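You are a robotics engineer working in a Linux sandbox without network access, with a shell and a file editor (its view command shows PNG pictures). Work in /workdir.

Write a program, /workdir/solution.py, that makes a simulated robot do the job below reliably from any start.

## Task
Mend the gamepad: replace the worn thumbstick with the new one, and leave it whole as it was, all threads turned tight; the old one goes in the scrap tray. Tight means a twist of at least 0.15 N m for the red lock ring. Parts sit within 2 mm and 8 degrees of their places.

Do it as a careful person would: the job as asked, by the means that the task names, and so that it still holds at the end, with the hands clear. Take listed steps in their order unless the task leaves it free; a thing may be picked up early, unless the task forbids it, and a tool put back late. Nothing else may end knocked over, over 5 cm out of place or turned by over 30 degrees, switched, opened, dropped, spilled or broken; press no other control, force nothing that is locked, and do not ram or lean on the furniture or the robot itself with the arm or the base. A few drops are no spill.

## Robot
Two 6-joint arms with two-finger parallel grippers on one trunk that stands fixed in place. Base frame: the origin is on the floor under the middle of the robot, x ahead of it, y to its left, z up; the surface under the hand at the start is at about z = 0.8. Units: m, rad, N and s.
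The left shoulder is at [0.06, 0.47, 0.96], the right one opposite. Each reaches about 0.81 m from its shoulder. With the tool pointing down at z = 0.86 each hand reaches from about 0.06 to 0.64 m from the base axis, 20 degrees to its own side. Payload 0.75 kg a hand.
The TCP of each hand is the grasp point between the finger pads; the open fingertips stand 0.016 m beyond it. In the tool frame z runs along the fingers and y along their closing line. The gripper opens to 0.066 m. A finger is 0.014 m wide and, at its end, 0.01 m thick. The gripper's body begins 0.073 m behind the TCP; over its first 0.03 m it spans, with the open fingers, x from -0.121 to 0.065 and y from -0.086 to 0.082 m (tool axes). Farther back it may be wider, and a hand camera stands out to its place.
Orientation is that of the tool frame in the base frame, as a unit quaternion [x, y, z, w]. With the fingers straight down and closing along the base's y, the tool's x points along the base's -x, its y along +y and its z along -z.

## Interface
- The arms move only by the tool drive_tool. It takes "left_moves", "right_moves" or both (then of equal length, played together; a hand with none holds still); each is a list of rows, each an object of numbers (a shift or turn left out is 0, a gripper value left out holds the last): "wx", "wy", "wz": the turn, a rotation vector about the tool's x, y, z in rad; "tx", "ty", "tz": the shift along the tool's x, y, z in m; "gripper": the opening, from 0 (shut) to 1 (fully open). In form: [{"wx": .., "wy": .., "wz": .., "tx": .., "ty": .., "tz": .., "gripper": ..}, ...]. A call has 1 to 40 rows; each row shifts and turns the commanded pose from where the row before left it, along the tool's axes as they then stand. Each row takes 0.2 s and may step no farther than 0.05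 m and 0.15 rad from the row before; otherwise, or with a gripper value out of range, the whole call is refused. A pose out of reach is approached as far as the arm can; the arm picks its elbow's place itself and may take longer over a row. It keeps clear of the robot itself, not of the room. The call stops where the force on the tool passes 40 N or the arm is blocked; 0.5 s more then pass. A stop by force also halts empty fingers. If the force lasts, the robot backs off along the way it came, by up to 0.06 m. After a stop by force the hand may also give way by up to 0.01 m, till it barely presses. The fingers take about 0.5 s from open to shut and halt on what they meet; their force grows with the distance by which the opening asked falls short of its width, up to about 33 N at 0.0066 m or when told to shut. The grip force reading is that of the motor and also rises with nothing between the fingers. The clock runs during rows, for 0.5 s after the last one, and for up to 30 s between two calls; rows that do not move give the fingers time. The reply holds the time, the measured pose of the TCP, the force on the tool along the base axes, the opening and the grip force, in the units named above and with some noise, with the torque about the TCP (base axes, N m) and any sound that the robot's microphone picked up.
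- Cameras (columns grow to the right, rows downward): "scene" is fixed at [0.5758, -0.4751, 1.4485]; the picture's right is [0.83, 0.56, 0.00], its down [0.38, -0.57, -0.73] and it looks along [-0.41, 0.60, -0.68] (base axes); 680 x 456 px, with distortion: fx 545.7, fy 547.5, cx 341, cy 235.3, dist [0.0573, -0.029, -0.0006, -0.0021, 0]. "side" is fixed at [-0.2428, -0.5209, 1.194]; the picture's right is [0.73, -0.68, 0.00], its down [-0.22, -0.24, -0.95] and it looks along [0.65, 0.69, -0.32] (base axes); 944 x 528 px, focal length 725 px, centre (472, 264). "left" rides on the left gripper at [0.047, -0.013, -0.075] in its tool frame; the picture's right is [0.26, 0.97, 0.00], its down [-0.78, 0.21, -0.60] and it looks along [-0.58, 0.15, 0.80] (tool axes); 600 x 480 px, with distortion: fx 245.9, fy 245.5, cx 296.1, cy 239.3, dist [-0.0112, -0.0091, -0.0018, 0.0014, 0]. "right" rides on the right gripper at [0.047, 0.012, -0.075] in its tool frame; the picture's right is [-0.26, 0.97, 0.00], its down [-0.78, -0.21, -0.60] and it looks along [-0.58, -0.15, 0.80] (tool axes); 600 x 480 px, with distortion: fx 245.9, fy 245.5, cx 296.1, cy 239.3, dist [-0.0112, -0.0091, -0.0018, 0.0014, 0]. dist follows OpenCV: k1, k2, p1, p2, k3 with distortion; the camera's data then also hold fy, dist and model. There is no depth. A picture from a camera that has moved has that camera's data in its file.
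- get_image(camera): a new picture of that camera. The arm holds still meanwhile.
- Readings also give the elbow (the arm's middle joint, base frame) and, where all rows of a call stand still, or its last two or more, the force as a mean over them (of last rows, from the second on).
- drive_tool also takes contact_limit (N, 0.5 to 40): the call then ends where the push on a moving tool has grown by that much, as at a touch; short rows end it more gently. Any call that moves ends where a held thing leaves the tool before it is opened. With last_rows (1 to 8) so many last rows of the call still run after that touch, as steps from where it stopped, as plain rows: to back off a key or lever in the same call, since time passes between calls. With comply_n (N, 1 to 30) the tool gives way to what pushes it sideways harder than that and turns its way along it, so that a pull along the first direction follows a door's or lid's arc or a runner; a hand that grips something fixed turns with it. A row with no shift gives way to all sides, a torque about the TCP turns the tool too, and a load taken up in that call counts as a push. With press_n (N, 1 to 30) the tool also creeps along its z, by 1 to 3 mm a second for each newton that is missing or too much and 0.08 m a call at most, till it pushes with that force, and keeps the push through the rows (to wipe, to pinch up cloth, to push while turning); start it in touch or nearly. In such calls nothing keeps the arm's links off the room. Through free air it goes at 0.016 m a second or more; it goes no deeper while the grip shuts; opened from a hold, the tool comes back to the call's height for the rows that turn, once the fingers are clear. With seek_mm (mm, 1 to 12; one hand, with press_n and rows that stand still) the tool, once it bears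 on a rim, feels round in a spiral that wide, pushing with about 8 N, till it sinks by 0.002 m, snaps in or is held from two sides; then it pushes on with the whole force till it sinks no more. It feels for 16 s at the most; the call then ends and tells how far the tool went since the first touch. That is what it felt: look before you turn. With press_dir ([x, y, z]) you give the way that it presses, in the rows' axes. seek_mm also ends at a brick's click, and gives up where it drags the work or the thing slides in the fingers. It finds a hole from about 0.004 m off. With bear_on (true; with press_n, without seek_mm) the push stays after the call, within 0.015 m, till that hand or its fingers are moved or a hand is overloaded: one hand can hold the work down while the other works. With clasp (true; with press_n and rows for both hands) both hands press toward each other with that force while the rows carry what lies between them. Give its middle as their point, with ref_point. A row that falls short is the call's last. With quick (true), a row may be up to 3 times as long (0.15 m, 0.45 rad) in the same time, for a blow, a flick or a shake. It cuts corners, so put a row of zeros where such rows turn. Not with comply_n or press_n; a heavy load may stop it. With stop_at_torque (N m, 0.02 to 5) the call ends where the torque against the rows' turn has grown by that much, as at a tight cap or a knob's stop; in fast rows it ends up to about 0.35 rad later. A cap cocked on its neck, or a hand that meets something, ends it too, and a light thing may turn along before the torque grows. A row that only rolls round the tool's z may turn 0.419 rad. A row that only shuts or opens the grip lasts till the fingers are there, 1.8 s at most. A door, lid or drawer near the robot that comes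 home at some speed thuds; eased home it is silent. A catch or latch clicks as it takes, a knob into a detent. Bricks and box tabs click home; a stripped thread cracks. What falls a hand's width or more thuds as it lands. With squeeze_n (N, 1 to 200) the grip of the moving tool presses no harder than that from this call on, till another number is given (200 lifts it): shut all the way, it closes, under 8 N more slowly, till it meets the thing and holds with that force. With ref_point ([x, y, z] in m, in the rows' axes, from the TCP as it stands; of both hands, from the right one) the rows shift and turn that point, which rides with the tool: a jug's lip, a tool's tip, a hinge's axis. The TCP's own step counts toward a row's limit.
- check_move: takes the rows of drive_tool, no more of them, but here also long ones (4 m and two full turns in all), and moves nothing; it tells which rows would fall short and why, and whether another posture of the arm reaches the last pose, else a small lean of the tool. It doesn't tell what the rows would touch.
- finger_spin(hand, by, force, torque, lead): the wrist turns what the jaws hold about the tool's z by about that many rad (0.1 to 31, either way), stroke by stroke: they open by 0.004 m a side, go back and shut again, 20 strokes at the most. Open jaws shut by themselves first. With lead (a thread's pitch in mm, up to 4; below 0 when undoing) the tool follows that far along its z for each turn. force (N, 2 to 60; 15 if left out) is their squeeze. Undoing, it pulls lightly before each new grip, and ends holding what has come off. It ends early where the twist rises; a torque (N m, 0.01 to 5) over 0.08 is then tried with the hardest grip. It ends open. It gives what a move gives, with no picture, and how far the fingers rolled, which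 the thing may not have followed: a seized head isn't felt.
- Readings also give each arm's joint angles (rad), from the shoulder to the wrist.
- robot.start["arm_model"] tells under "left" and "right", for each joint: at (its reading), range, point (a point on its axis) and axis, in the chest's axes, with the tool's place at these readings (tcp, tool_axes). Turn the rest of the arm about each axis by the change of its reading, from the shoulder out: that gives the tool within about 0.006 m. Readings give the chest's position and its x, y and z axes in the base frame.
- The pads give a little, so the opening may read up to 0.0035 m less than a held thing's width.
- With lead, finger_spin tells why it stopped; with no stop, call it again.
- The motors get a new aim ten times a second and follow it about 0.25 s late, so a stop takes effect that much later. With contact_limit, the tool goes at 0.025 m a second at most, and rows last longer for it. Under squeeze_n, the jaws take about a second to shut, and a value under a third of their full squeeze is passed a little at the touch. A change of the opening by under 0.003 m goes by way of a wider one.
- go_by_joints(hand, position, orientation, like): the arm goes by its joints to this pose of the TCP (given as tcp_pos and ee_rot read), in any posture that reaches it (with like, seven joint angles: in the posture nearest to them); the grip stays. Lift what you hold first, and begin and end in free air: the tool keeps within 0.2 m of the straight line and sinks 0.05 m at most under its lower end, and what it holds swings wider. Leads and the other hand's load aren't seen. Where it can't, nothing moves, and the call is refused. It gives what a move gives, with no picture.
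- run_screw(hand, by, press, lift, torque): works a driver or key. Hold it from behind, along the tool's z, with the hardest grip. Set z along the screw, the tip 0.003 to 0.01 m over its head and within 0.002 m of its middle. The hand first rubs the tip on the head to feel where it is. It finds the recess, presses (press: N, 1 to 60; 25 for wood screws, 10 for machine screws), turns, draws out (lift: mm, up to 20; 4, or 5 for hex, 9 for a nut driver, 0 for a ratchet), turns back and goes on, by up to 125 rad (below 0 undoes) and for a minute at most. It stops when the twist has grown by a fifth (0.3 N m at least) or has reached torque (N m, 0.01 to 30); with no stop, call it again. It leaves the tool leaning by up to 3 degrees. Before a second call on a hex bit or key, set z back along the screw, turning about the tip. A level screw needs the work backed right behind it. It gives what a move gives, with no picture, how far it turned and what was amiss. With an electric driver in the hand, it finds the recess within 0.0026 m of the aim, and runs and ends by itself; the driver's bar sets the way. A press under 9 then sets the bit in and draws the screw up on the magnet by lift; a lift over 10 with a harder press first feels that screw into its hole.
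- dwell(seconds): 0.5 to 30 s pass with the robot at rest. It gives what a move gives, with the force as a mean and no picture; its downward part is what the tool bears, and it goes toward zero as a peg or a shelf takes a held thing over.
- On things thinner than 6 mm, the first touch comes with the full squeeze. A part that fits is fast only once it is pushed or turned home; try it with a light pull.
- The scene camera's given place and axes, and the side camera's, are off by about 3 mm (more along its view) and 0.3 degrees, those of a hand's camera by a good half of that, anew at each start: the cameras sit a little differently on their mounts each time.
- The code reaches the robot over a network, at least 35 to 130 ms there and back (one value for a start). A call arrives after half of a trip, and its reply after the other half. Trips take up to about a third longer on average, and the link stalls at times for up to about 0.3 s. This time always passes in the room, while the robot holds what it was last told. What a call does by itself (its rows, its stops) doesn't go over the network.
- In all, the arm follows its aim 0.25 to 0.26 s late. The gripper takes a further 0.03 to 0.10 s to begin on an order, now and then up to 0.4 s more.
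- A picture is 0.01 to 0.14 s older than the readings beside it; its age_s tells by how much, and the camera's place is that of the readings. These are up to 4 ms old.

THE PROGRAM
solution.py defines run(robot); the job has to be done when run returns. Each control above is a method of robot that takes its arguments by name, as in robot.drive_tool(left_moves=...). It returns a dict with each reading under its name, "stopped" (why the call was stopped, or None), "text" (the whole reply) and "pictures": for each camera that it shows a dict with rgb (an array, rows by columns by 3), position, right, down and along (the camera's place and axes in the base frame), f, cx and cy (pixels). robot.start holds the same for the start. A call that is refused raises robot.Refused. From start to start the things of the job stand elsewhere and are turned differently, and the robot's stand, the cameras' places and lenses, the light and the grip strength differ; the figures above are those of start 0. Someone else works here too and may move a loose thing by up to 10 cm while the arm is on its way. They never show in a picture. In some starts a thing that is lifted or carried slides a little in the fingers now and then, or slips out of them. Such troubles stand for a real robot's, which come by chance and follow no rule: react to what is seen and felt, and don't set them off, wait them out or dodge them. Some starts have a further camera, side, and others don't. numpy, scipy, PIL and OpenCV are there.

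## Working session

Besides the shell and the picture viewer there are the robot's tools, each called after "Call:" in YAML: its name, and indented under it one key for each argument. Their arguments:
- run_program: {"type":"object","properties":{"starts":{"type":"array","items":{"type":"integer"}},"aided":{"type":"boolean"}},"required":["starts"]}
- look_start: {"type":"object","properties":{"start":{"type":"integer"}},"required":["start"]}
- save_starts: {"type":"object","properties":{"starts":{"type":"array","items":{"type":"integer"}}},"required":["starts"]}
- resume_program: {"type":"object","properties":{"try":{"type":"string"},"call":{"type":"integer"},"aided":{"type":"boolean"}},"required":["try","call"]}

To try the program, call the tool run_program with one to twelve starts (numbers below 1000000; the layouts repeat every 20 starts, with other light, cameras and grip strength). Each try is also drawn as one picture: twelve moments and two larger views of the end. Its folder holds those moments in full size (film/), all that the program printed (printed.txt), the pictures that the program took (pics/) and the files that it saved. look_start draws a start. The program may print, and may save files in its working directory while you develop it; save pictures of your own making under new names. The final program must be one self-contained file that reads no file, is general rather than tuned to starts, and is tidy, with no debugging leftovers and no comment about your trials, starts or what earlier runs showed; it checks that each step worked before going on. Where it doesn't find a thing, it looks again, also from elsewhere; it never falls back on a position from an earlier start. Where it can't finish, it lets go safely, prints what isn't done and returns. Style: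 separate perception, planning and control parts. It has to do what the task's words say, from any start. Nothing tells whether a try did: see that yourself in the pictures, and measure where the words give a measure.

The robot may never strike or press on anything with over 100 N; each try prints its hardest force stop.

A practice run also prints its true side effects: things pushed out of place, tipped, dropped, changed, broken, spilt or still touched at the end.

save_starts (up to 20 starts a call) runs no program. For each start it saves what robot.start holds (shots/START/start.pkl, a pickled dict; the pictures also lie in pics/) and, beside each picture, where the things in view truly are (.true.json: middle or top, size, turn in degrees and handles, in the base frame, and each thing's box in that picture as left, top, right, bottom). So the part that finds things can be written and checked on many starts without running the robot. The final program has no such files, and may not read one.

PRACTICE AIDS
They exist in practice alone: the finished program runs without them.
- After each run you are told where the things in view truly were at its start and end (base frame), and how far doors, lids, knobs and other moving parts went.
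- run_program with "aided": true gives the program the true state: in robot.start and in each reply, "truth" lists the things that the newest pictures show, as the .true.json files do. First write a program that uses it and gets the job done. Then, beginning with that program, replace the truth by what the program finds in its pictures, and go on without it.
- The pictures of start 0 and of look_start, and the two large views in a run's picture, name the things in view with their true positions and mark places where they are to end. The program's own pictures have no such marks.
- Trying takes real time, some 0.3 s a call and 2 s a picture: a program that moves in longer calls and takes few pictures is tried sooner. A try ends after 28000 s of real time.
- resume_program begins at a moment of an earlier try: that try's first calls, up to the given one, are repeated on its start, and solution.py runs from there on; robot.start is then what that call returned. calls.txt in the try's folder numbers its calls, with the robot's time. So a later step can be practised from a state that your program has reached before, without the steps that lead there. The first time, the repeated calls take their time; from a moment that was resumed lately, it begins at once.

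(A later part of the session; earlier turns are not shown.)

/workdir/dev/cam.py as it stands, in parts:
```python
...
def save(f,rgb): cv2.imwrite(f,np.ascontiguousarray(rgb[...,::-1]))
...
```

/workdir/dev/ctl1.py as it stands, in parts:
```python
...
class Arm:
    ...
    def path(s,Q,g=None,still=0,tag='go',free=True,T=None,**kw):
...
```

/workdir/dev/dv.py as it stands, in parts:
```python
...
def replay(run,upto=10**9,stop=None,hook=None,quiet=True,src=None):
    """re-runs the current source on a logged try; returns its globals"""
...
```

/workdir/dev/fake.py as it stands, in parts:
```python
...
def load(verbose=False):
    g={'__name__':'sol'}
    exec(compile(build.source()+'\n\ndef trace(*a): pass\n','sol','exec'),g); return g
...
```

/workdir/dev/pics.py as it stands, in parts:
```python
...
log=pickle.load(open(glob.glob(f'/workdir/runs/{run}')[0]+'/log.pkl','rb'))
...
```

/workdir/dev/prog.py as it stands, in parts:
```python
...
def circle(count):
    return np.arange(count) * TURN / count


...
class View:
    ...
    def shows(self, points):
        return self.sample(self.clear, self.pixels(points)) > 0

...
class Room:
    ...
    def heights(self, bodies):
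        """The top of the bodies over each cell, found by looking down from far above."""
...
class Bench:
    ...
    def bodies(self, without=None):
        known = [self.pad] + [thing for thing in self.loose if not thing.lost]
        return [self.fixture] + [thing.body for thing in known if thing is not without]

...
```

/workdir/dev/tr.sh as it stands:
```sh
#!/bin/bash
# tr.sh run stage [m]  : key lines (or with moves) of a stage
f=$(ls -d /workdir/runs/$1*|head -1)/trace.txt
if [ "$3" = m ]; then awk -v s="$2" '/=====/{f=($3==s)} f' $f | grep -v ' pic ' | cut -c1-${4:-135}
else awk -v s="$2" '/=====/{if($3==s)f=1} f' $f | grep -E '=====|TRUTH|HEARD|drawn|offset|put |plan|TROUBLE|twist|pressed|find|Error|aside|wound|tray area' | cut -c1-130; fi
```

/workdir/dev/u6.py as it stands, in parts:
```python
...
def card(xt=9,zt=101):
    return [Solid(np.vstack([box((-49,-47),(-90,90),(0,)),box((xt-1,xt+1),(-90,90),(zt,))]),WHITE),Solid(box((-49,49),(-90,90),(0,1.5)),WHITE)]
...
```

```bash
cd /workdir; dev/tr.sh 047_start267 look_round | cut -c1-220 | head -70; grep -c . runs/047_start267/trace.txt; ls runs/047_start267 runs/047_start267/pics | head -40
```

```text
0 ===== look_round
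20 find repair card 0.64 0.35 [  76.6 -193.1    0.3] h0.2 s0.1 237
20 find repair card 0.56 0.18 [  45.2 -178.4   -0. ] h53.3 s0.0 246
20 find repair card 0.42 0.12 [ 229.3 -194.4   -0. ] h-146.7 s0.0 258
20 find repair card 0.50 0.11 [11.8 53.3  0. ] h175.1 s0.1 655
20 find repair card 0.48 0.05 [45.2 54.7  0. ] h27.3 s0.0 734
20 find repair card 0.48 0.09 [31.  24.5 -0.2] h-93.5 s0.0 675
20 find repair card 0.44 0.09 [33.3 62.2 -0. ] h87.7 s0.0 765
20 find repair card 0.41 0.07 [13.5 54.7 -0. ] h139.4 s0.0 739
20 find repair card 0.43 0.09 [37.8 27.5 -0.1] h-78.2 s0.0 587
20 find repair card 0.48 0.09 [53.5 53.1 -0.2] h6.7 s0.0 746
20 find repair card 0.44 0.09 [217.3 241.8  -0. ] h-76.0 s0.0 223
20 find scrap tray 0.71 0.66 [ -33.3 -246.    -0.1] h0.1 s0.0 302
20 find new thumbstick 0.66 0.73 [-79.2 -59.   -1.7] h49.6 s0.7 265
20 find block 0.53 0.79 [ -37.9 -151.5    0.2] h0.0 s0.0 291
20 find repair card 0.67 0.34 [  76.7 -192.6    0.2] h0.1 s0.1 239
20 find repair card 0.59 0.17 [  38.6 -175.3    0. ] h49.4 s0.0 210
20 find repair card 0.54 0.16 [  33.6 -168.9   -0. ] h147.9 s0.0 199
20 find repair card 0.51 0.21 [  70.1 -213.5   -0.1] h-18.4 s0.0 200
20 find repair card 0.43 0.16 [   9.6 -197.8    0. ] h160.5 s0.0 220
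20 find repair card 0.42 0.12 [ 229.3 -194.4   -0. ] h-146.7 s0.0 258
20 find repair card 0.50 0.11 [11.8 53.4  0. ] h175.2 s0.1 655
20 find repair card 0.48 0.05 [45.2 54.7  0. ] h27.3 s0.0 734
20 find repair card 0.49 0.08 [31.4 25.2 -0.2] h-92.9 s0.0 666
20 find repair card 0.44 0.09 [33.3 62.2 -0. ] h87.7 s0.0 765
20 find repair card 0.41 0.07 [14.1 55.1  0. ] h139.9 s0.0 751
20 find repair card 0.43 0.09 [37.7 27.5 -0. ] h-78.2 s0.0 593
20 find repair card 0.48 0.09 [53.5 53.1 -0.2] h6.7 s0.0 746
20 find repair card 0.44 0.09 [217.3 241.8  -0. ] h-76.0 s0.0 223
37 find repair card 0.67 0.37 [  71.9 -197.7   -0. ] h0.1 s0.0 388
37 find repair card 0.56 0.14 [  51.  -161.7    0. ] h80.7 s0.0 448
37 find repair card 0.57 0.17 [  68.  -145.2   -0.1] h94.8 s0.0 392
37 find repair card 0.48 0.12 [13.9 50.2  0.1] h176.7 s0.1 709
37 find repair card 0.50 0.05 [44.9 59.2 -0. ] h68.6 s0.0 930
37 find repair card 0.45 0.14 [48.9 50.5 -0.1] h3.5 s0.0 833
37 find repair card 0.44 0.09 [30.2 19.9 -0. ] h-95.1 s0.1 783
37 find repair card 0.40 0.07 [47.5 35.5 -0.2] h-30.8 s0.0 721
37 find repair card 0.40 0.08 [ 248.7 -192.2    0. ] h-138.3 s0.0 495
37 find repair card 0.44 0.09 [221.  235.8  -0.1] h-80.0 s0.0 464
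37 find repair card 0.67 0.37 [  71.9 -197.7   -0. ] h0.1 s0.0 388
37 find repair card 0.56 0.14 [  51.  -161.7    0. ] h80.7 s0.0 448
37 find repair card 0.57 0.17 [  68.  -145.2   -0.1] h94.8 s0.0 392
37 find repair card 0.48 0.12 [13.9 50.2  0.1] h176.7 s0.1 709
37 find repair card 0.50 0.05 [44.9 59.2 -0. ] h68.6 s0.0 930
37 find repair card 0.45 0.14 [48.9 50.5 -0.1] h3.5 s0.0 833
37 find repair card 0.44 0.09 [30.2 19.9 -0. ] h-95.1 s0.1 783
37 find repair card 0.40 0.07 [47.5 35.5 -0.2] h-30.8 s0.0 721
37 find repair card 0.40 0.08 [ 248.7 -192.2    0. ] h-138.3 s0.0 495
37 find repair card 0.44 0.09 [221.  235.8  -0.1] h-80.0 s0.0 464
37 ===== remove_cover
37 TROUBLE no hand can take the cover to its place
39 TROUBLE no hand can take the cover to its place
41 TROUBLE no hand can take the cover to its place
43 TROUBLE no hand can take the cover to its place
45 TROUBLE no hand can take the cover to its place
47 TROUBLE no hand can take the cover to its place
49 TROUBLE no hand can take the cover to its place
51 TROUBLE no hand can take the cover to its place
53 TROUBLE no hand can take the cover to its place
55 ===== end
125
runs/047_start267:
calls.txt
film
film.png
log.pkl
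pics
printed.txt
solution.py
trace.txt

runs/047_start267/pics:
000_left.json
000_left.png
000_right.json
000_right.png
000_scene.json
000_scene.png
000_side.json
000_side.png
006_right.json
006_right.png
009_right.json
009_right.png
012_right.json
012_right.png
014_right.json
014_right.png
018_left.json
018_left.png
021_left.json
021_left.png
024_left.json
024_left.png
026_left.json
026_left.png
029_left.json
029_left.png
031_left.json
031_left.png
034_left.json
```

View /workdir/runs/047_start267/pics/000_scene.png

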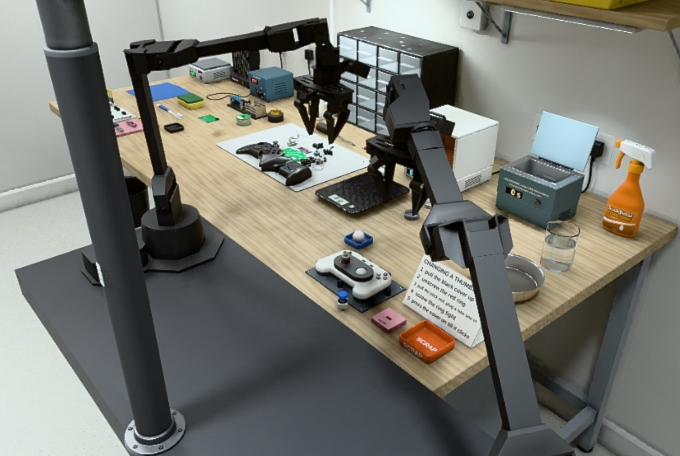

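```bash
cd /workdir; ls dev; cat dev/build.py | head -80; grep -h "find repair card" runs/04[4-7]_start*/trace.txt | awk '$5>0.6{print $5,$6}' | sort -k2 -n | awk '{printf "%s/%s ", $1,$2}'; echo; for r in 045_start227 044_start227 047_start267; do ls -d runs/$r 2>/dev/null; done
```

```text
__pycache__
ba.py
build.py
cam.py
cap.py
capall.py
capsurv.py
ctl0.py
ctl1.py
dv.py
ed.py
exp1.py
exp2.py
exp3.py
exp4.py
exp5.py
exp6.py
fake.py
fake2.py
fake3.py
fake4.py
final_046.py
fingermodel.py
hooks.py
inner.pkl
kin.py
lint.py
models.py
mont.py
moved.py
padmodel.py
pics.py
plan0.py
prog.py
snap.sh
src036.py
src037.py
src040.py
src041.py
src042.py
src044.py
src045.py
src046.py
src047.py
st_s0.pkl
st_s101.pkl
st_s102.pkl
st_s104.pkl
st_s108.pkl
st_s111.pkl
st_s112.pkl
st_s116.pkl
st_s119.pkl
st_s139.pkl
st_s14.pkl
st_s144.pkl
st_s17.pkl
st_s207.pkl
st_s208.pkl
st_s3.pkl
states
surv
surv.py
t1.py
t10.py
t11.py
t12.py
t13.py
t14.py
t15.py
t2.py
t3.py
t4.py
t5.py
t6.py
t7.py
t8.py
t9.py
t_sync.py
texts.py
tile.py
tr.sh
u1.py
u2.py
u3.py
u4.py
u5.py
u6.py
u7.py
u8.py
v1.py
v2.py
v3.py
v4.py
v5.py
v6.py
v7.py
vis.py
vis_old.py
w1.py
w2.py
w3.py
w4.py
w5.py
w6.py
w7.py
w8.py
where.py
x1.py
x2.py
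x3.py
x4.py
y1.py
y2.py
y3.py
y4.py
y5.py
z1.py
z2.py
z3.py
z4.py
z5.py
z6.py
z7.py
z8.py
z9.py
import glob,re,sys,os
def source():
    return '\n\n'.join(open(f).read().strip()+'\n' for f in sorted(glob.glob('/workdir/src/[a-h]_*.py')))
def final():
    return ''.join(l for l in source().splitlines(True) if not re.match(r'\s*trace\(',l))
if __name__=='__main__':
    mode=sys.argv[1] if len(sys.argv)>1 else 'dev'
    open('/workdir/dev/prog.py','w').write(source()+'\n\ndef trace(*a,**k): pass\n')
    if mode=='final': open('/workdir/solution.py','w').write(final())
    if mode=='dev': open('/workdir/solution.py','w').write(source()+'\n\n'+open('/workdir/dev/hooks.py').read().replace('#OPTIONS',' ; '.join(sys.argv[2:])))
    if mode=='exp': open('/workdir/solution.py','w').write(source()+'\n\n'+open(sys.argv[2]).read()+'\n\n'+open('/workdir/dev/hooks.py').read().replace('#OPTIONS',' ; '.join(sys.argv[3:])))
0.62/0.27 0.67/0.34 0.64/0.35 0.67/0.37 0.67/0.37 0.66/0.66 0.61/0.67 0.63/0.67 0.68/0.67 0.61/0.68 0.62/0.68 0.63/0.68 0.64/0.68 0.66/0.68 0.66/0.68 0.61/0.69 0.61/0.69 0.62/0.69 0.63/0.69 0.64/0.69 0.66/0.69 0.68/0.69 0.68/0.69 0.72/0.69 0.66/0.70 0.61/0.71 0.62/0.71 0.61/0.72 0.62/0.73 0.63/0.73 0.63/0.74 0.66/0.77 
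runs/044_start227
runs/047_start267
```

```bash
cd /workdir; cat dev/hooks.py; cat dev/pics.py; grep -h "find repair card" runs/044_start227/trace.txt | head -3; grep -i card runs/047_start267/printed.txt | head; python - <<'E'
import pickle
L=pickle.load(open('/workdir/runs/047_start267/log.pkl','rb'))
print(type(L), len(L))
E
```

```text
# ---- development hooks (not part of the final program)
import pickle as _pk, time as _tm, traceback as _tb, os as _os, glob as _gl
REPLAY=None; UPTO=0; OFFLINE=False; STOP=None
#OPTIONS
np.set_printoptions(precision=1, suppress=True, linewidth=200)
_run=run
def _pack(r):
    r=dict(r)
    if r.get('pictures'): r['pictures']={k:dict(p,rgb=cv2.imencode('.png',p['rgb'])[1]) for k,p in r['pictures'].items()}
    return r
def _unpack(r):
    r=dict(r)
    if r.get('pictures'): r['pictures']={k:dict(p,rgb=cv2.imdecode(p['rgb'],1)) for k,p in r['pictures'].items()}
    return r
class EndOfLog(BaseException): pass
class Logged:
    def __init__(s,robot,old=None,upto=0):
        s.robot=robot; s.old=old; s.upto=upto; s.n=0; s.truth={}; s.warned=False
        s.Refused=robot.Refused if robot else type('Refused',(Exception,),{})
        s.start=_unpack(old[0][2]) if old else robot.start
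        s.log=[('start',{},_pack(s.start))]; s.note(s.start)
    def note(s,r):
        for t in r.get('truth') or []: s.truth[t['name']]=t
        if 'left_tcp_pos' in r: s.last=r
    def __getattr__(s,name):
        def call(**kw):
            s.n+=1
            if s.old and s.n<=s.upto:
                if s.n>=len(s.old): raise EndOfLog()
                nm,okw,r=s.old[s.n]
                if nm!=name or (okw!=kw and not s.warned and not _same(okw,kw)):
                    s.warned=True; _say('REPLAY DIFFERS at',s.n,nm,name)
                    if nm!=name: raise EndOfLog()
                r=_unpack(r)
            elif s.robot is None: raise EndOfLog()
            else: r=getattr(s.robot,name)(**kw)
            s.log.append((name,kw,_pack(r))); s.note(r)
            if r.get('heard'): _say('HEARD',r['heard'])
            return r
        return call
def _same(a,b):
    if isinstance(a,dict): return a.keys()==b.keys() and all(_same(a[k],b[k]) for k in a)
    if isinstance(a,list): return len(a)==len(b) and all(_same(x,y) for x,y in zip(a,b))
    return abs(a-b)<2e-5 if isinstance(a,float) else a==b
_L=None; _J=None; _OUT=None; _VIEWS=[]; _HOOK=None
def _fmt(x):
    if isinstance(x,(float,np.floating)): return f'{x:.2f}'
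    if isinstance(x,np.ndarray) and x.shape==(4,4): return f'{x[:3,3]} h{heading(x)/DEG:.1f} s{slant(x)/DEG:.1f}'
    return str(x)
def _say(*a):
    print(_L.n,*map(_fmt,a),file=_OUT,flush=True)
def trace(kind,*a):
    global _J
    if _HOOK: _HOOK(kind,*a)
    if kind=='job': _J=a[0]
    elif kind=='view': a[0].n=_L.n; a[0].side=a[1].side; a[0].opening=a[1].opening; _VIEWS.append(a[0]) if OFFLINE else None; _say(' pic',a[1].side)
    elif kind=='move':
        arm,force,stopped,goal=a; P=arm.pose; G=arm.linkage.pose(goal); r=_L.last
        _say('  ',arm.side[0],P[:3,3],f'h{wrapped(heading(P)-np.pi)/DEG:.0f} l{lean_of(P)/DEG:.0f}','err',P[:3,3]-G[:3,3],'' if force is None else f'push{force:.0f}','F',np.array(r[arm.side+'_ft_force']),f'op{arm.opening:.1f}',stopped or '')
    elif kind=='truth':
        t=_L.truth.get({'cover':'black oval cover','lock ring':'red lock ring','gamepad':'white gamepad'}.get(a[0],a[0])); c=_L.start.get('truth') and [x for x in _L.start['truth'] if x['name']=='black oval cover']
        if t and c: _say('TRUTH',a[0],(np.array(t['centre'])-np.r_[c[0]['centre'][:2],.8])*1e3,t['yaw']+90,t['tilt'])
    elif kind=='stage':
        _say('=====',*a)
        if STOP and a[0]==STOP: raise EndOfLog()
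    else: _say(*a)
def run(robot):
    global _L,_OUT
    old=_pk.load(open(_gl.glob(f'/workdir/runs/{REPLAY}*/log.pkl')[0] if not REPLAY.endswith('.pkl') else REPLAY,'rb')) if REPLAY else None
    _L=Logged(robot,old,UPTO); _OUT=None if OFFLINE else open('trace.txt','w'); t0=_tm.time(); c0=_tm.process_time()
    try: _run(_L)
    except EndOfLog: pass
    except Exception:
        _tb.print_exc(); _tb.print_exc(file=_OUT) if _OUT else None
    if not OFFLINE:
        _pk.dump(_L.log,open('log.pkl','wb')); print('calls',_L.n,'pics',sum(l[0]=='get_image' for l in _L.log),'real',round(_tm.time()-t0),'cpu',round(_tm.process_time()-c0),'sim',_L.last['t'])
import cv2,numpy as np,glob,sys,pickle
# pics.py run out call1 call2 ... : tiles the pictures of these calls (or the next one taken)
run,out,*ns=sys.argv[1:]
log=pickle.load(open(glob.glob(f'/workdir/runs/{run}')[0]+'/log.pkl','rb'))
def get(n):
    n=int(n)
    while log[n][0]!='get_image': n+=1
    p=list(log[n][2]['pictures'].values())[0]
    return cv2.putText((255*(cv2.resize(cv2.imdecode(p['rgb'],1)[...,::-1],(600,480))/255.)**0.75).astype(np.uint8).copy(),str(n),(5,25),0,0.9,(0,0,255),2)
ims=[get(n) for n in ns]
c=2 if len(ims) in(2,4) else min(3,len(ims))
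while len(ims)%c: ims.append(ims[0]*0)
cv2.imwrite(f'/workdir/pics/{out}.png',np.vstack([np.hstack(ims[i:i+c]) for i in range(0,len(ims),c)]))
20 find repair card 0.58 0.72 [  71.4 -215.9    0.4] h-0.2 s0.2 747
<class 'list'> 58
```

```bash
cd /workdir; cat dev/fake.py | head -40; cat dev/vis.py | head -60
```

```text
"""planning-only dry run: ideal arms, perception replaced by truth"""
import sys,time; sys.path.insert(0,'/workdir/dev')
import build,pickle,json,numpy as np
def load(verbose=False):
    g={'__name__':'sol'}
    exec(compile(build.source()+'\n\ndef trace(*a): pass\n','sol','exec'),g); return g
def things(i):
    T={}
    import glob
    for f in glob.glob(f'/workdir/shots/{i}/pics/*.true.json'):
        d=json.load(open(f)); d=d if isinstance(d,list) else d.get('things',d)
        for t in d: T[t['name']]=t
    return T
def setup(g,i):
    from types import SimpleNamespace as NS
    G=NS(**g); st=pickle.load(open(f'/workdir/shots/{i}/start.pkl','rb')); T=things(i)
    G.Arm.fit_mount=lambda s,p: np.linalg.inv(s.linkage.read_pose(s.q))@G.camera_pose(p)
    job=G.Job(NS(start=st)); b=job.bench; rig=job.rig
    c=np.r_[T['black oval cover']['centre'][:2],.8]*1e3
    for a in rig.arms: a.linkage.base=G.frame(-c)
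    def put(th,name,dz=None,dyaw=90):
        t=T[name]; R=G.turn(2,(t['yaw']+dyaw)*G.DEG)
        p=np.array(t['centre'])*1e3-c
        if th is b.new and t['tilt']>5: R=G.turn(2,(t['yaw']+dyaw)*G.DEG)@G.turn(1,t['tilt']*G.DEG); th.pose=G.frame(p)@R@G.frame(-th.middle)
        else: th.pose=G.frame([p[0],p[1],max(0,p[2]-th.middle[2]) if th is b.new else 0])@R
        th.lost=False
    put(b.tray,'scrap tray');put(b.block,'spare part block');put(b.card,'repair card');put(b.new,'new thumbstick'); b.pad.lost=False
    b.assemble(); room=rig.room
    bare=(room.floor[...,0]>-130)&(room.floor[...,1]>-310)&(room.floor[...,0]<200)
    p=np.array(T['blue parts tray']['centre'])*1e3-c; bare&=np.linalg.norm(room.floor[...,:2]-p[:2],axis=-1)>35
    bare&=room.heights(b.bodies())==0
    room.chart(bare,b.bodies(),room.SHORT); b.furnish()
    return G,job
def patch(G,job,log):
    def follow(s,path,force=None,**o):
        path=np.array(path); load=G.place(s.held,s.thing.points) if s.thing and len(path)>6 and not o and abs(path[-1]-s.q)[:5].max()>.2 else np.zeros((0,3))
        gap,h=s.gaps(path,s.opening,load); bad=np.isinf(s.linkage.strain(s.linkage.pose(path))).any()
        if gap.min()<-2.5 or h.min()<0 or bad: log.append(f'   {s.side[0]} gap {gap.min():.0f} h {h.min():.0f} bad {bad} in {sys._getframe(2).f_code.co_name}/{sys._getframe(1).f_code.co_name}')
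        s.q=path[-1].copy()
        if o: s.n=getattr(s,'n',0)+1
import numpy as np, cv2, json, glob, pickle
from scipy.spatial import ConvexHull
from scipy.spatial.transform import Rotation as Rot
np.set_printoptions(precision=3, suppress=True, linewidth=170)

def frame(p=(0,0,0),R=None):
    T=np.eye(4); T[:3,3]=p
    if R is not None: T[:3,:3]=R
    return T
def rotv(v): return cv2.Rodrigues(np.asarray(v,float))[0]
def vec(R): return Rot.from_matrix(R).as_rotvec()
def rz(a): return rotv([0,0,a])
def inv(T): return frame(-T[:3,:3].T@T[:3,3],T[:3,:3].T)
def app(T,P): return np.asarray(P,float)@T[:3,:3].T+T[:3,3]
def twist(d): return frame(d[:3],rotv(d[3:]))

def tone(rgb):
    c=np.asarray(rgb,np.float32); m=c.mean(-1); k=170/(m+40)
    return np.stack([m*1.7,(c[...,0]-c[...,1])*k,(c[...,1]-c[...,2])*k],-1)
class View:
    """all lengths in mm"""
    def __init__(s,d,rgb=None):
        rgb=d['rgb'] if rgb is None else rgb
        s.K=np.array([[d['f'],0,d['cx']],[0,d.get('fy',d['f']),d['cy']],[0,0,1.]])
        D=np.array(d.get('dist',np.zeros(5)),float)
        h,w=rgb.shape[:2]; s.w,s.h=w,h
        mx,my=cv2.initUndistortRectifyMap(s.K,D,None,s.K,(w,h),cv2.CV_32FC1)
        s.rgb=cv2.remap(np.ascontiguousarray(rgb),mx,my,cv2.INTER_CUBIC,borderMode=cv2.BORDER_REPLICATE)
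        s.valid=(mx>1)&(mx<w-2)&(my>1)&(my<h-2)
        s.img=tone(s.rgb)
        s.T=frame(np.array(d['position'])*1e3,Rot.from_matrix(np.array([d['right'],d['down'],d['along']]).T).as_matrix())
    def px(s,Q):
        z=np.maximum(Q[...,2:],1.)
        return Q[...,:2]/z*[s.K[0,0],s.K[1,1]]+s.K[:2,2]
    def ray(s,uv):
        uv=np.asarray(uv,float)
        return np.concatenate([(uv-s.K[:2,2])/[s.K[0,0],s.K[1,1]],np.ones(uv.shape[:-1]+(1,))],-1)
    def at(s,uv,img=None):
        uv=uv.astype(np.float32)
        return cv2.remap(s.img if img is None else img,uv[...,0],uv[...,1],cv2.INTER_LINEAR,borderMode=cv2.BORDER_REPLICATE)
    def inside(s,uv):
        i=np.round(uv).astype(int); ok=(i[:,0]>2)&(i[:,0]<s.w-3)&(i[:,1]>2)&(i[:,1]<s.h-3)
        ok[ok]=s.valid[i[ok,1],i[ok,0]]; return ok
    def ortho(s,T,z,half=(80,110),res=0.2,c=(0,0)):
        xs=np.arange(half[0],-half[0],-res)+c[0]; ys=np.arange(half[1],-half[1],-res)+c[1]
        X,Y=np.meshgrid(xs,ys,indexing='ij')
        uv=s.px(app(T,np.stack([X,Y,np.full_like(X,z)],-1))).astype(np.float32)
        return cv2.remap(s.rgb,uv[...,0],uv[...,1],cv2.INTER_CUBIC)
def load(f): return View(json.load(open(f[:-4]+'.json')),cv2.imread(f)[...,::-1].copy())
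def truth(i):
    d={}
    for f in glob.glob(f'/workdir/shots/{i}/pics/*.true.json'):
        for t in json.load(open(f))['things']: d[t['name']]=t
    return d
def save(f,rgb): cv2.imwrite(f,np.ascontiguousarray(rgb[...,::-1]))
def grid(im,half,res,step=10,c=(0,0),a=0.25):
    g=im.copy()
    for x in np.arange(-half[0],half[0]+1e-9,step):
        r=int(round((half[0]-x)/res)); cv2.line(g,(0,r),(im.shape[1],r),(0,255,0),1)
    for y in np.arange(-half[1],half[1]+1e-9,step):
```

```bash
cd /workdir; cat dev/cap.py; cat dev/z9.py | head -40; sed -n 60,75p src/e_control.py
```

```text
import sys; sys.path.insert(0,'/workdir/dev')
from dv import *
# cap.py run stage|upto out : replays a run and pickles the state of the job
def capture(run,stop=None,upto=10**9,src=None):
    g=replay(run,upto=upto,stop=stop,src=src); J=g['_J']
    if 'DIFFERS' in g['out']: print([l for l in g['out'].splitlines() if 'DIFFERS' in l])
    b=J.bench
    S=dict(things={t.name:(t.pose,t.lost) for t in (b.pad,b.tray,b.block,b.card,b.cover,b.ring,b.worn,b.new)},
           mounted=[t.name for t in b.mounted],loose=[t.name for t in b.loose],
           arms={a.side:dict(base=a.linkage.base,errors=a.linkage.errors,q=a.q,command=a.command,opening=a.opening,mount=a.mount,gains=a.gains,held=a.held,thing=a.thing and a.thing.name) for a in J.rig.arms},
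           unknown=J.rig.room.unknown,bare=J.rig.room.bare,
           views=[dict(n=v.n,side=v.side,rgb=v.rgb,pose=v.pose,gains=v.gains,focal=v.focal,centre=v.centre,size=v.size,valid=v.valid,clear=v.clear,opening=v.opening) for v in g['_VIEWS']],
           start=g['_L'].start)
    return S
def restore(S):
    class R: start=S['start']; Refused=Exception
    J=Job(R); b=J.bench; T={t.name:t for t in (b.pad,b.tray,b.block,b.card,b.cover,b.ring,b.worn,b.new)}
    for k,(p,l) in S['things'].items(): T[k].pose,T[k].lost=p,l
    b.mounted=[T[k] for k in S['mounted']]; b.loose=[T[k] for k in S['loose']]; b.assemble()
    for a in J.rig.arms:
        d=S['arms'][a.side]; a.linkage.base,a.linkage.errors=d['base'],d['errors']
        for k in ('q','command','opening','mount','gains','held'): setattr(a,k,d[k])
        a.thing=T.get(d['thing'])
    J.rig.room.unknown,J.rig.room.bare=S['unknown'],S['bare']; b.furnish()
    V=[]
    for d in S['views']:
        v=View.__new__(View); v.__dict__.update(d); v.develop(d['gains']); a=getattr(J.rig,d['side'])
        v.fingers=[(s,inv(a.mount)@frame((0,k*d['opening']/2,0))) for k,s in BLADES.items()]; V.append(v)
    return J,V
def load(name): return restore(pickle.load(open(f'/workdir/dev/st_{name}.pkl','rb')))
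if __name__=='__main__':
    run,where,out=sys.argv[1:4]
    src=open(sys.argv[4]).read() if len(sys.argv)>4 else None
    S=capture(run,upto=int(where),src=src) if where.isdigit() else capture(run,stop=where,src=src)
    pickle.dump(S,open(f'/workdir/dev/st_{out}.pkl','wb'))
import re,glob,pickle,numpy as np
from scipy.spatial.transform import Rotation as R
out=[]
for f in sorted(glob.glob('/workdir/runs/0[34]*/trace.txt')):
    if int(f.split('/')[-2][:3])<36: continue
    t=open(f).read()
    m=re.search(r'===== plug_in_new_stick(.*?)=====',t,re.S)
    if not m: continue
    puts=[(int(n),float(h)) for n,h,z in re.findall(r'(\d+) put new thumbstick height (\S+).*\n\d+ TRUTH new thumbstick \[.*?(\S+)\]',m.group(1)) if float(z)>35]
    if not puts or not glob.glob(f.replace('trace.txt','log.pkl')): continue
    log=pickle.load(open(f.replace('trace.txt','log.pkl'),'rb'))
    n=puts[0][0]; pic=list(log[n][2]['pictures'].values())[0]; side=list(log[n][2]['pictures'])[0]
    r=next(log[k][2] for k in range(n,0,-1) if 'left_tcp_pos' in log[k][2])
    M=R.from_quat(r[side+'_ee_rot']).as_matrix(); tip=np.array(r[side+'_tcp_pos'])+M@[0.0035,0,0.016]
    v=np.array(pic['position'])-tip
    out.append((round(np.degrees(np.arccos(v[2]/np.linalg.norm(v)))),round(np.degrees(np.arccos(-M[2,2]))),side,f.split('/')[-2],[round(h) for n,h in puts]))
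for o in sorted(out): print(*o)
    def wrist(self):
        return self.linkage.sense * self.q[5]

    def wrist_at(self, pose):
        return self.linkage.sense * self.linkage.solve(pose)[..., 5]

    @property
    def slipped(self):
        """Whether the fingers have shut past the thing that they should hold."""
        return self.thing is not None and self.opening < self.width - 5

    def fingers(self):
        return [(solids, frame((0, side * self.opening / 2, 0))) for side, solids in BLADES.items()]

    def fit_mount(self, picture):
        """The camera's true place on the hand, found from the outlines of the fingers."""
```

```bash
cd /workdir; cat dev/dv.py
```

```text
import sys,pickle,glob,json,time
sys.path.insert(0,'/workdir/dev')
import prog
from prog import *
from vis import tile,save,truth
np.set_printoptions(precision=2, suppress=True, linewidth=190)
def start(i): return pickle.load(open(f'/workdir/shots/{i}/start.pkl','rb'))
def campose(p): return from_axes(p['position'],[p['right'],p['down'],p['along']])
def draw(view,solids,pose,others=(),sc=3,pad=20,gamma=.7):
    E=outline(view,solids,pose,others)
    if len(E.points)<3: return view.rgb
    t,q=match(view,E,2); good=(norm(t-E.pixels,axis=1)<1)&(q>.5)
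    lo=np.maximum(E.pixels.min(0).astype(int)-pad,0); hi=E.pixels.max(0).astype(int)+pad
    im=view.rgb[lo[1]:hi[1],lo[0]:hi[0]]; im=(255*(im/255.)**gamma).astype(np.uint8); im=cv2.resize(im,None,fx=sc,fy=sc,interpolation=cv2.INTER_CUBIC)
    for u,g in zip(E.pixels,good): cv2.circle(im,tuple(((u-lo+.5)*sc*8-4).astype(int)),8,(0,255,0) if g else (255,0,0),-1,cv2.LINE_AA,3)
    return im
def replay(run,upto=10**9,stop=None,hook=None,quiet=True,src=None):
    """re-runs the current source on a logged try; returns its globals"""
    import build,io,contextlib
    g={'__name__':'sol'}
    code=(src or build.source())+'\n\n'+open('/workdir/dev/hooks.py').read().replace('#OPTIONS',f'REPLAY={run!r}; UPTO={upto}; OFFLINE=True; STOP={stop!r}')
    exec(compile(code,'sol','exec'),g); g['_HOOK']=hook
    buf=io.StringIO()
    with contextlib.redirect_stdout(buf if quiet else sys.stdout): g['run'](None)
    g['out']=buf.getvalue(); return g
```

```bash
cd /workdir; cat > dev/a1.py <<'E'
import sys; sys.path.insert(0,'/workdir/dev')
from dv import *
g=replay('047_start267',stop='remove_cover'); J=g['_J']; V=g['_VIEWS']; b=J.bench
print(len(V),[ (v.n,v.side) for v in V])
pose=g['frame']([71.9,-197.7,0]); pose2=g['frame']([74,-217,0])
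ims=[]
for v in V:
    if v.shows(np.array([[54,-205,50.]])).any():
        for P in (pose2,):
            E=g['outline'](v,b.card.solids,P,b.bodies(b.card))
            im=(255*(v.rgb/255.)**.8).astype(np.uint8).copy()
            for u in E.pixels: cv2.circle(im,tuple(u[:2].astype(int)),1,(255,0,0),-1)
            cv2.putText(im,str(v.n),(5,25),0,0.9,(0,0,255),2)
            ims.append(cv2.resize(im,(450,360)))
print(len(ims))
while len(ims)%4: ims.append(ims[0]*0)
save('/workdir/pics/a1.png',np.vstack([np.hstack(ims[i:i+4]) for i in range(0,len(ims),4)]))
room=J.rig.room
im=np.dstack([room.unknown*2,room.bare*120,room.heights(b.bodies())*4]).clip(0,255).astype(np.uint8)
save('/workdir/pics/a1room.png',cv2.resize(im[::-1,::-1],None,fx=3,fy=3,interpolation=cv2.INTER_NEAREST))
E
OMP_NUM_THREADS=1 python dev/a1.py
```

```text
16 [(5, 'right'), (7, 'right'), (9, 'right'), (11, 'right'), (14, 'left'), (16, 'left'), (18, 'left'), (20, 'left'), (22, 'left'), (24, 'left'), (26, 'left'), (28, 'left'), (31, 'right'), (33, 'right'), (35, 'right'), (37, 'right')]
8
```

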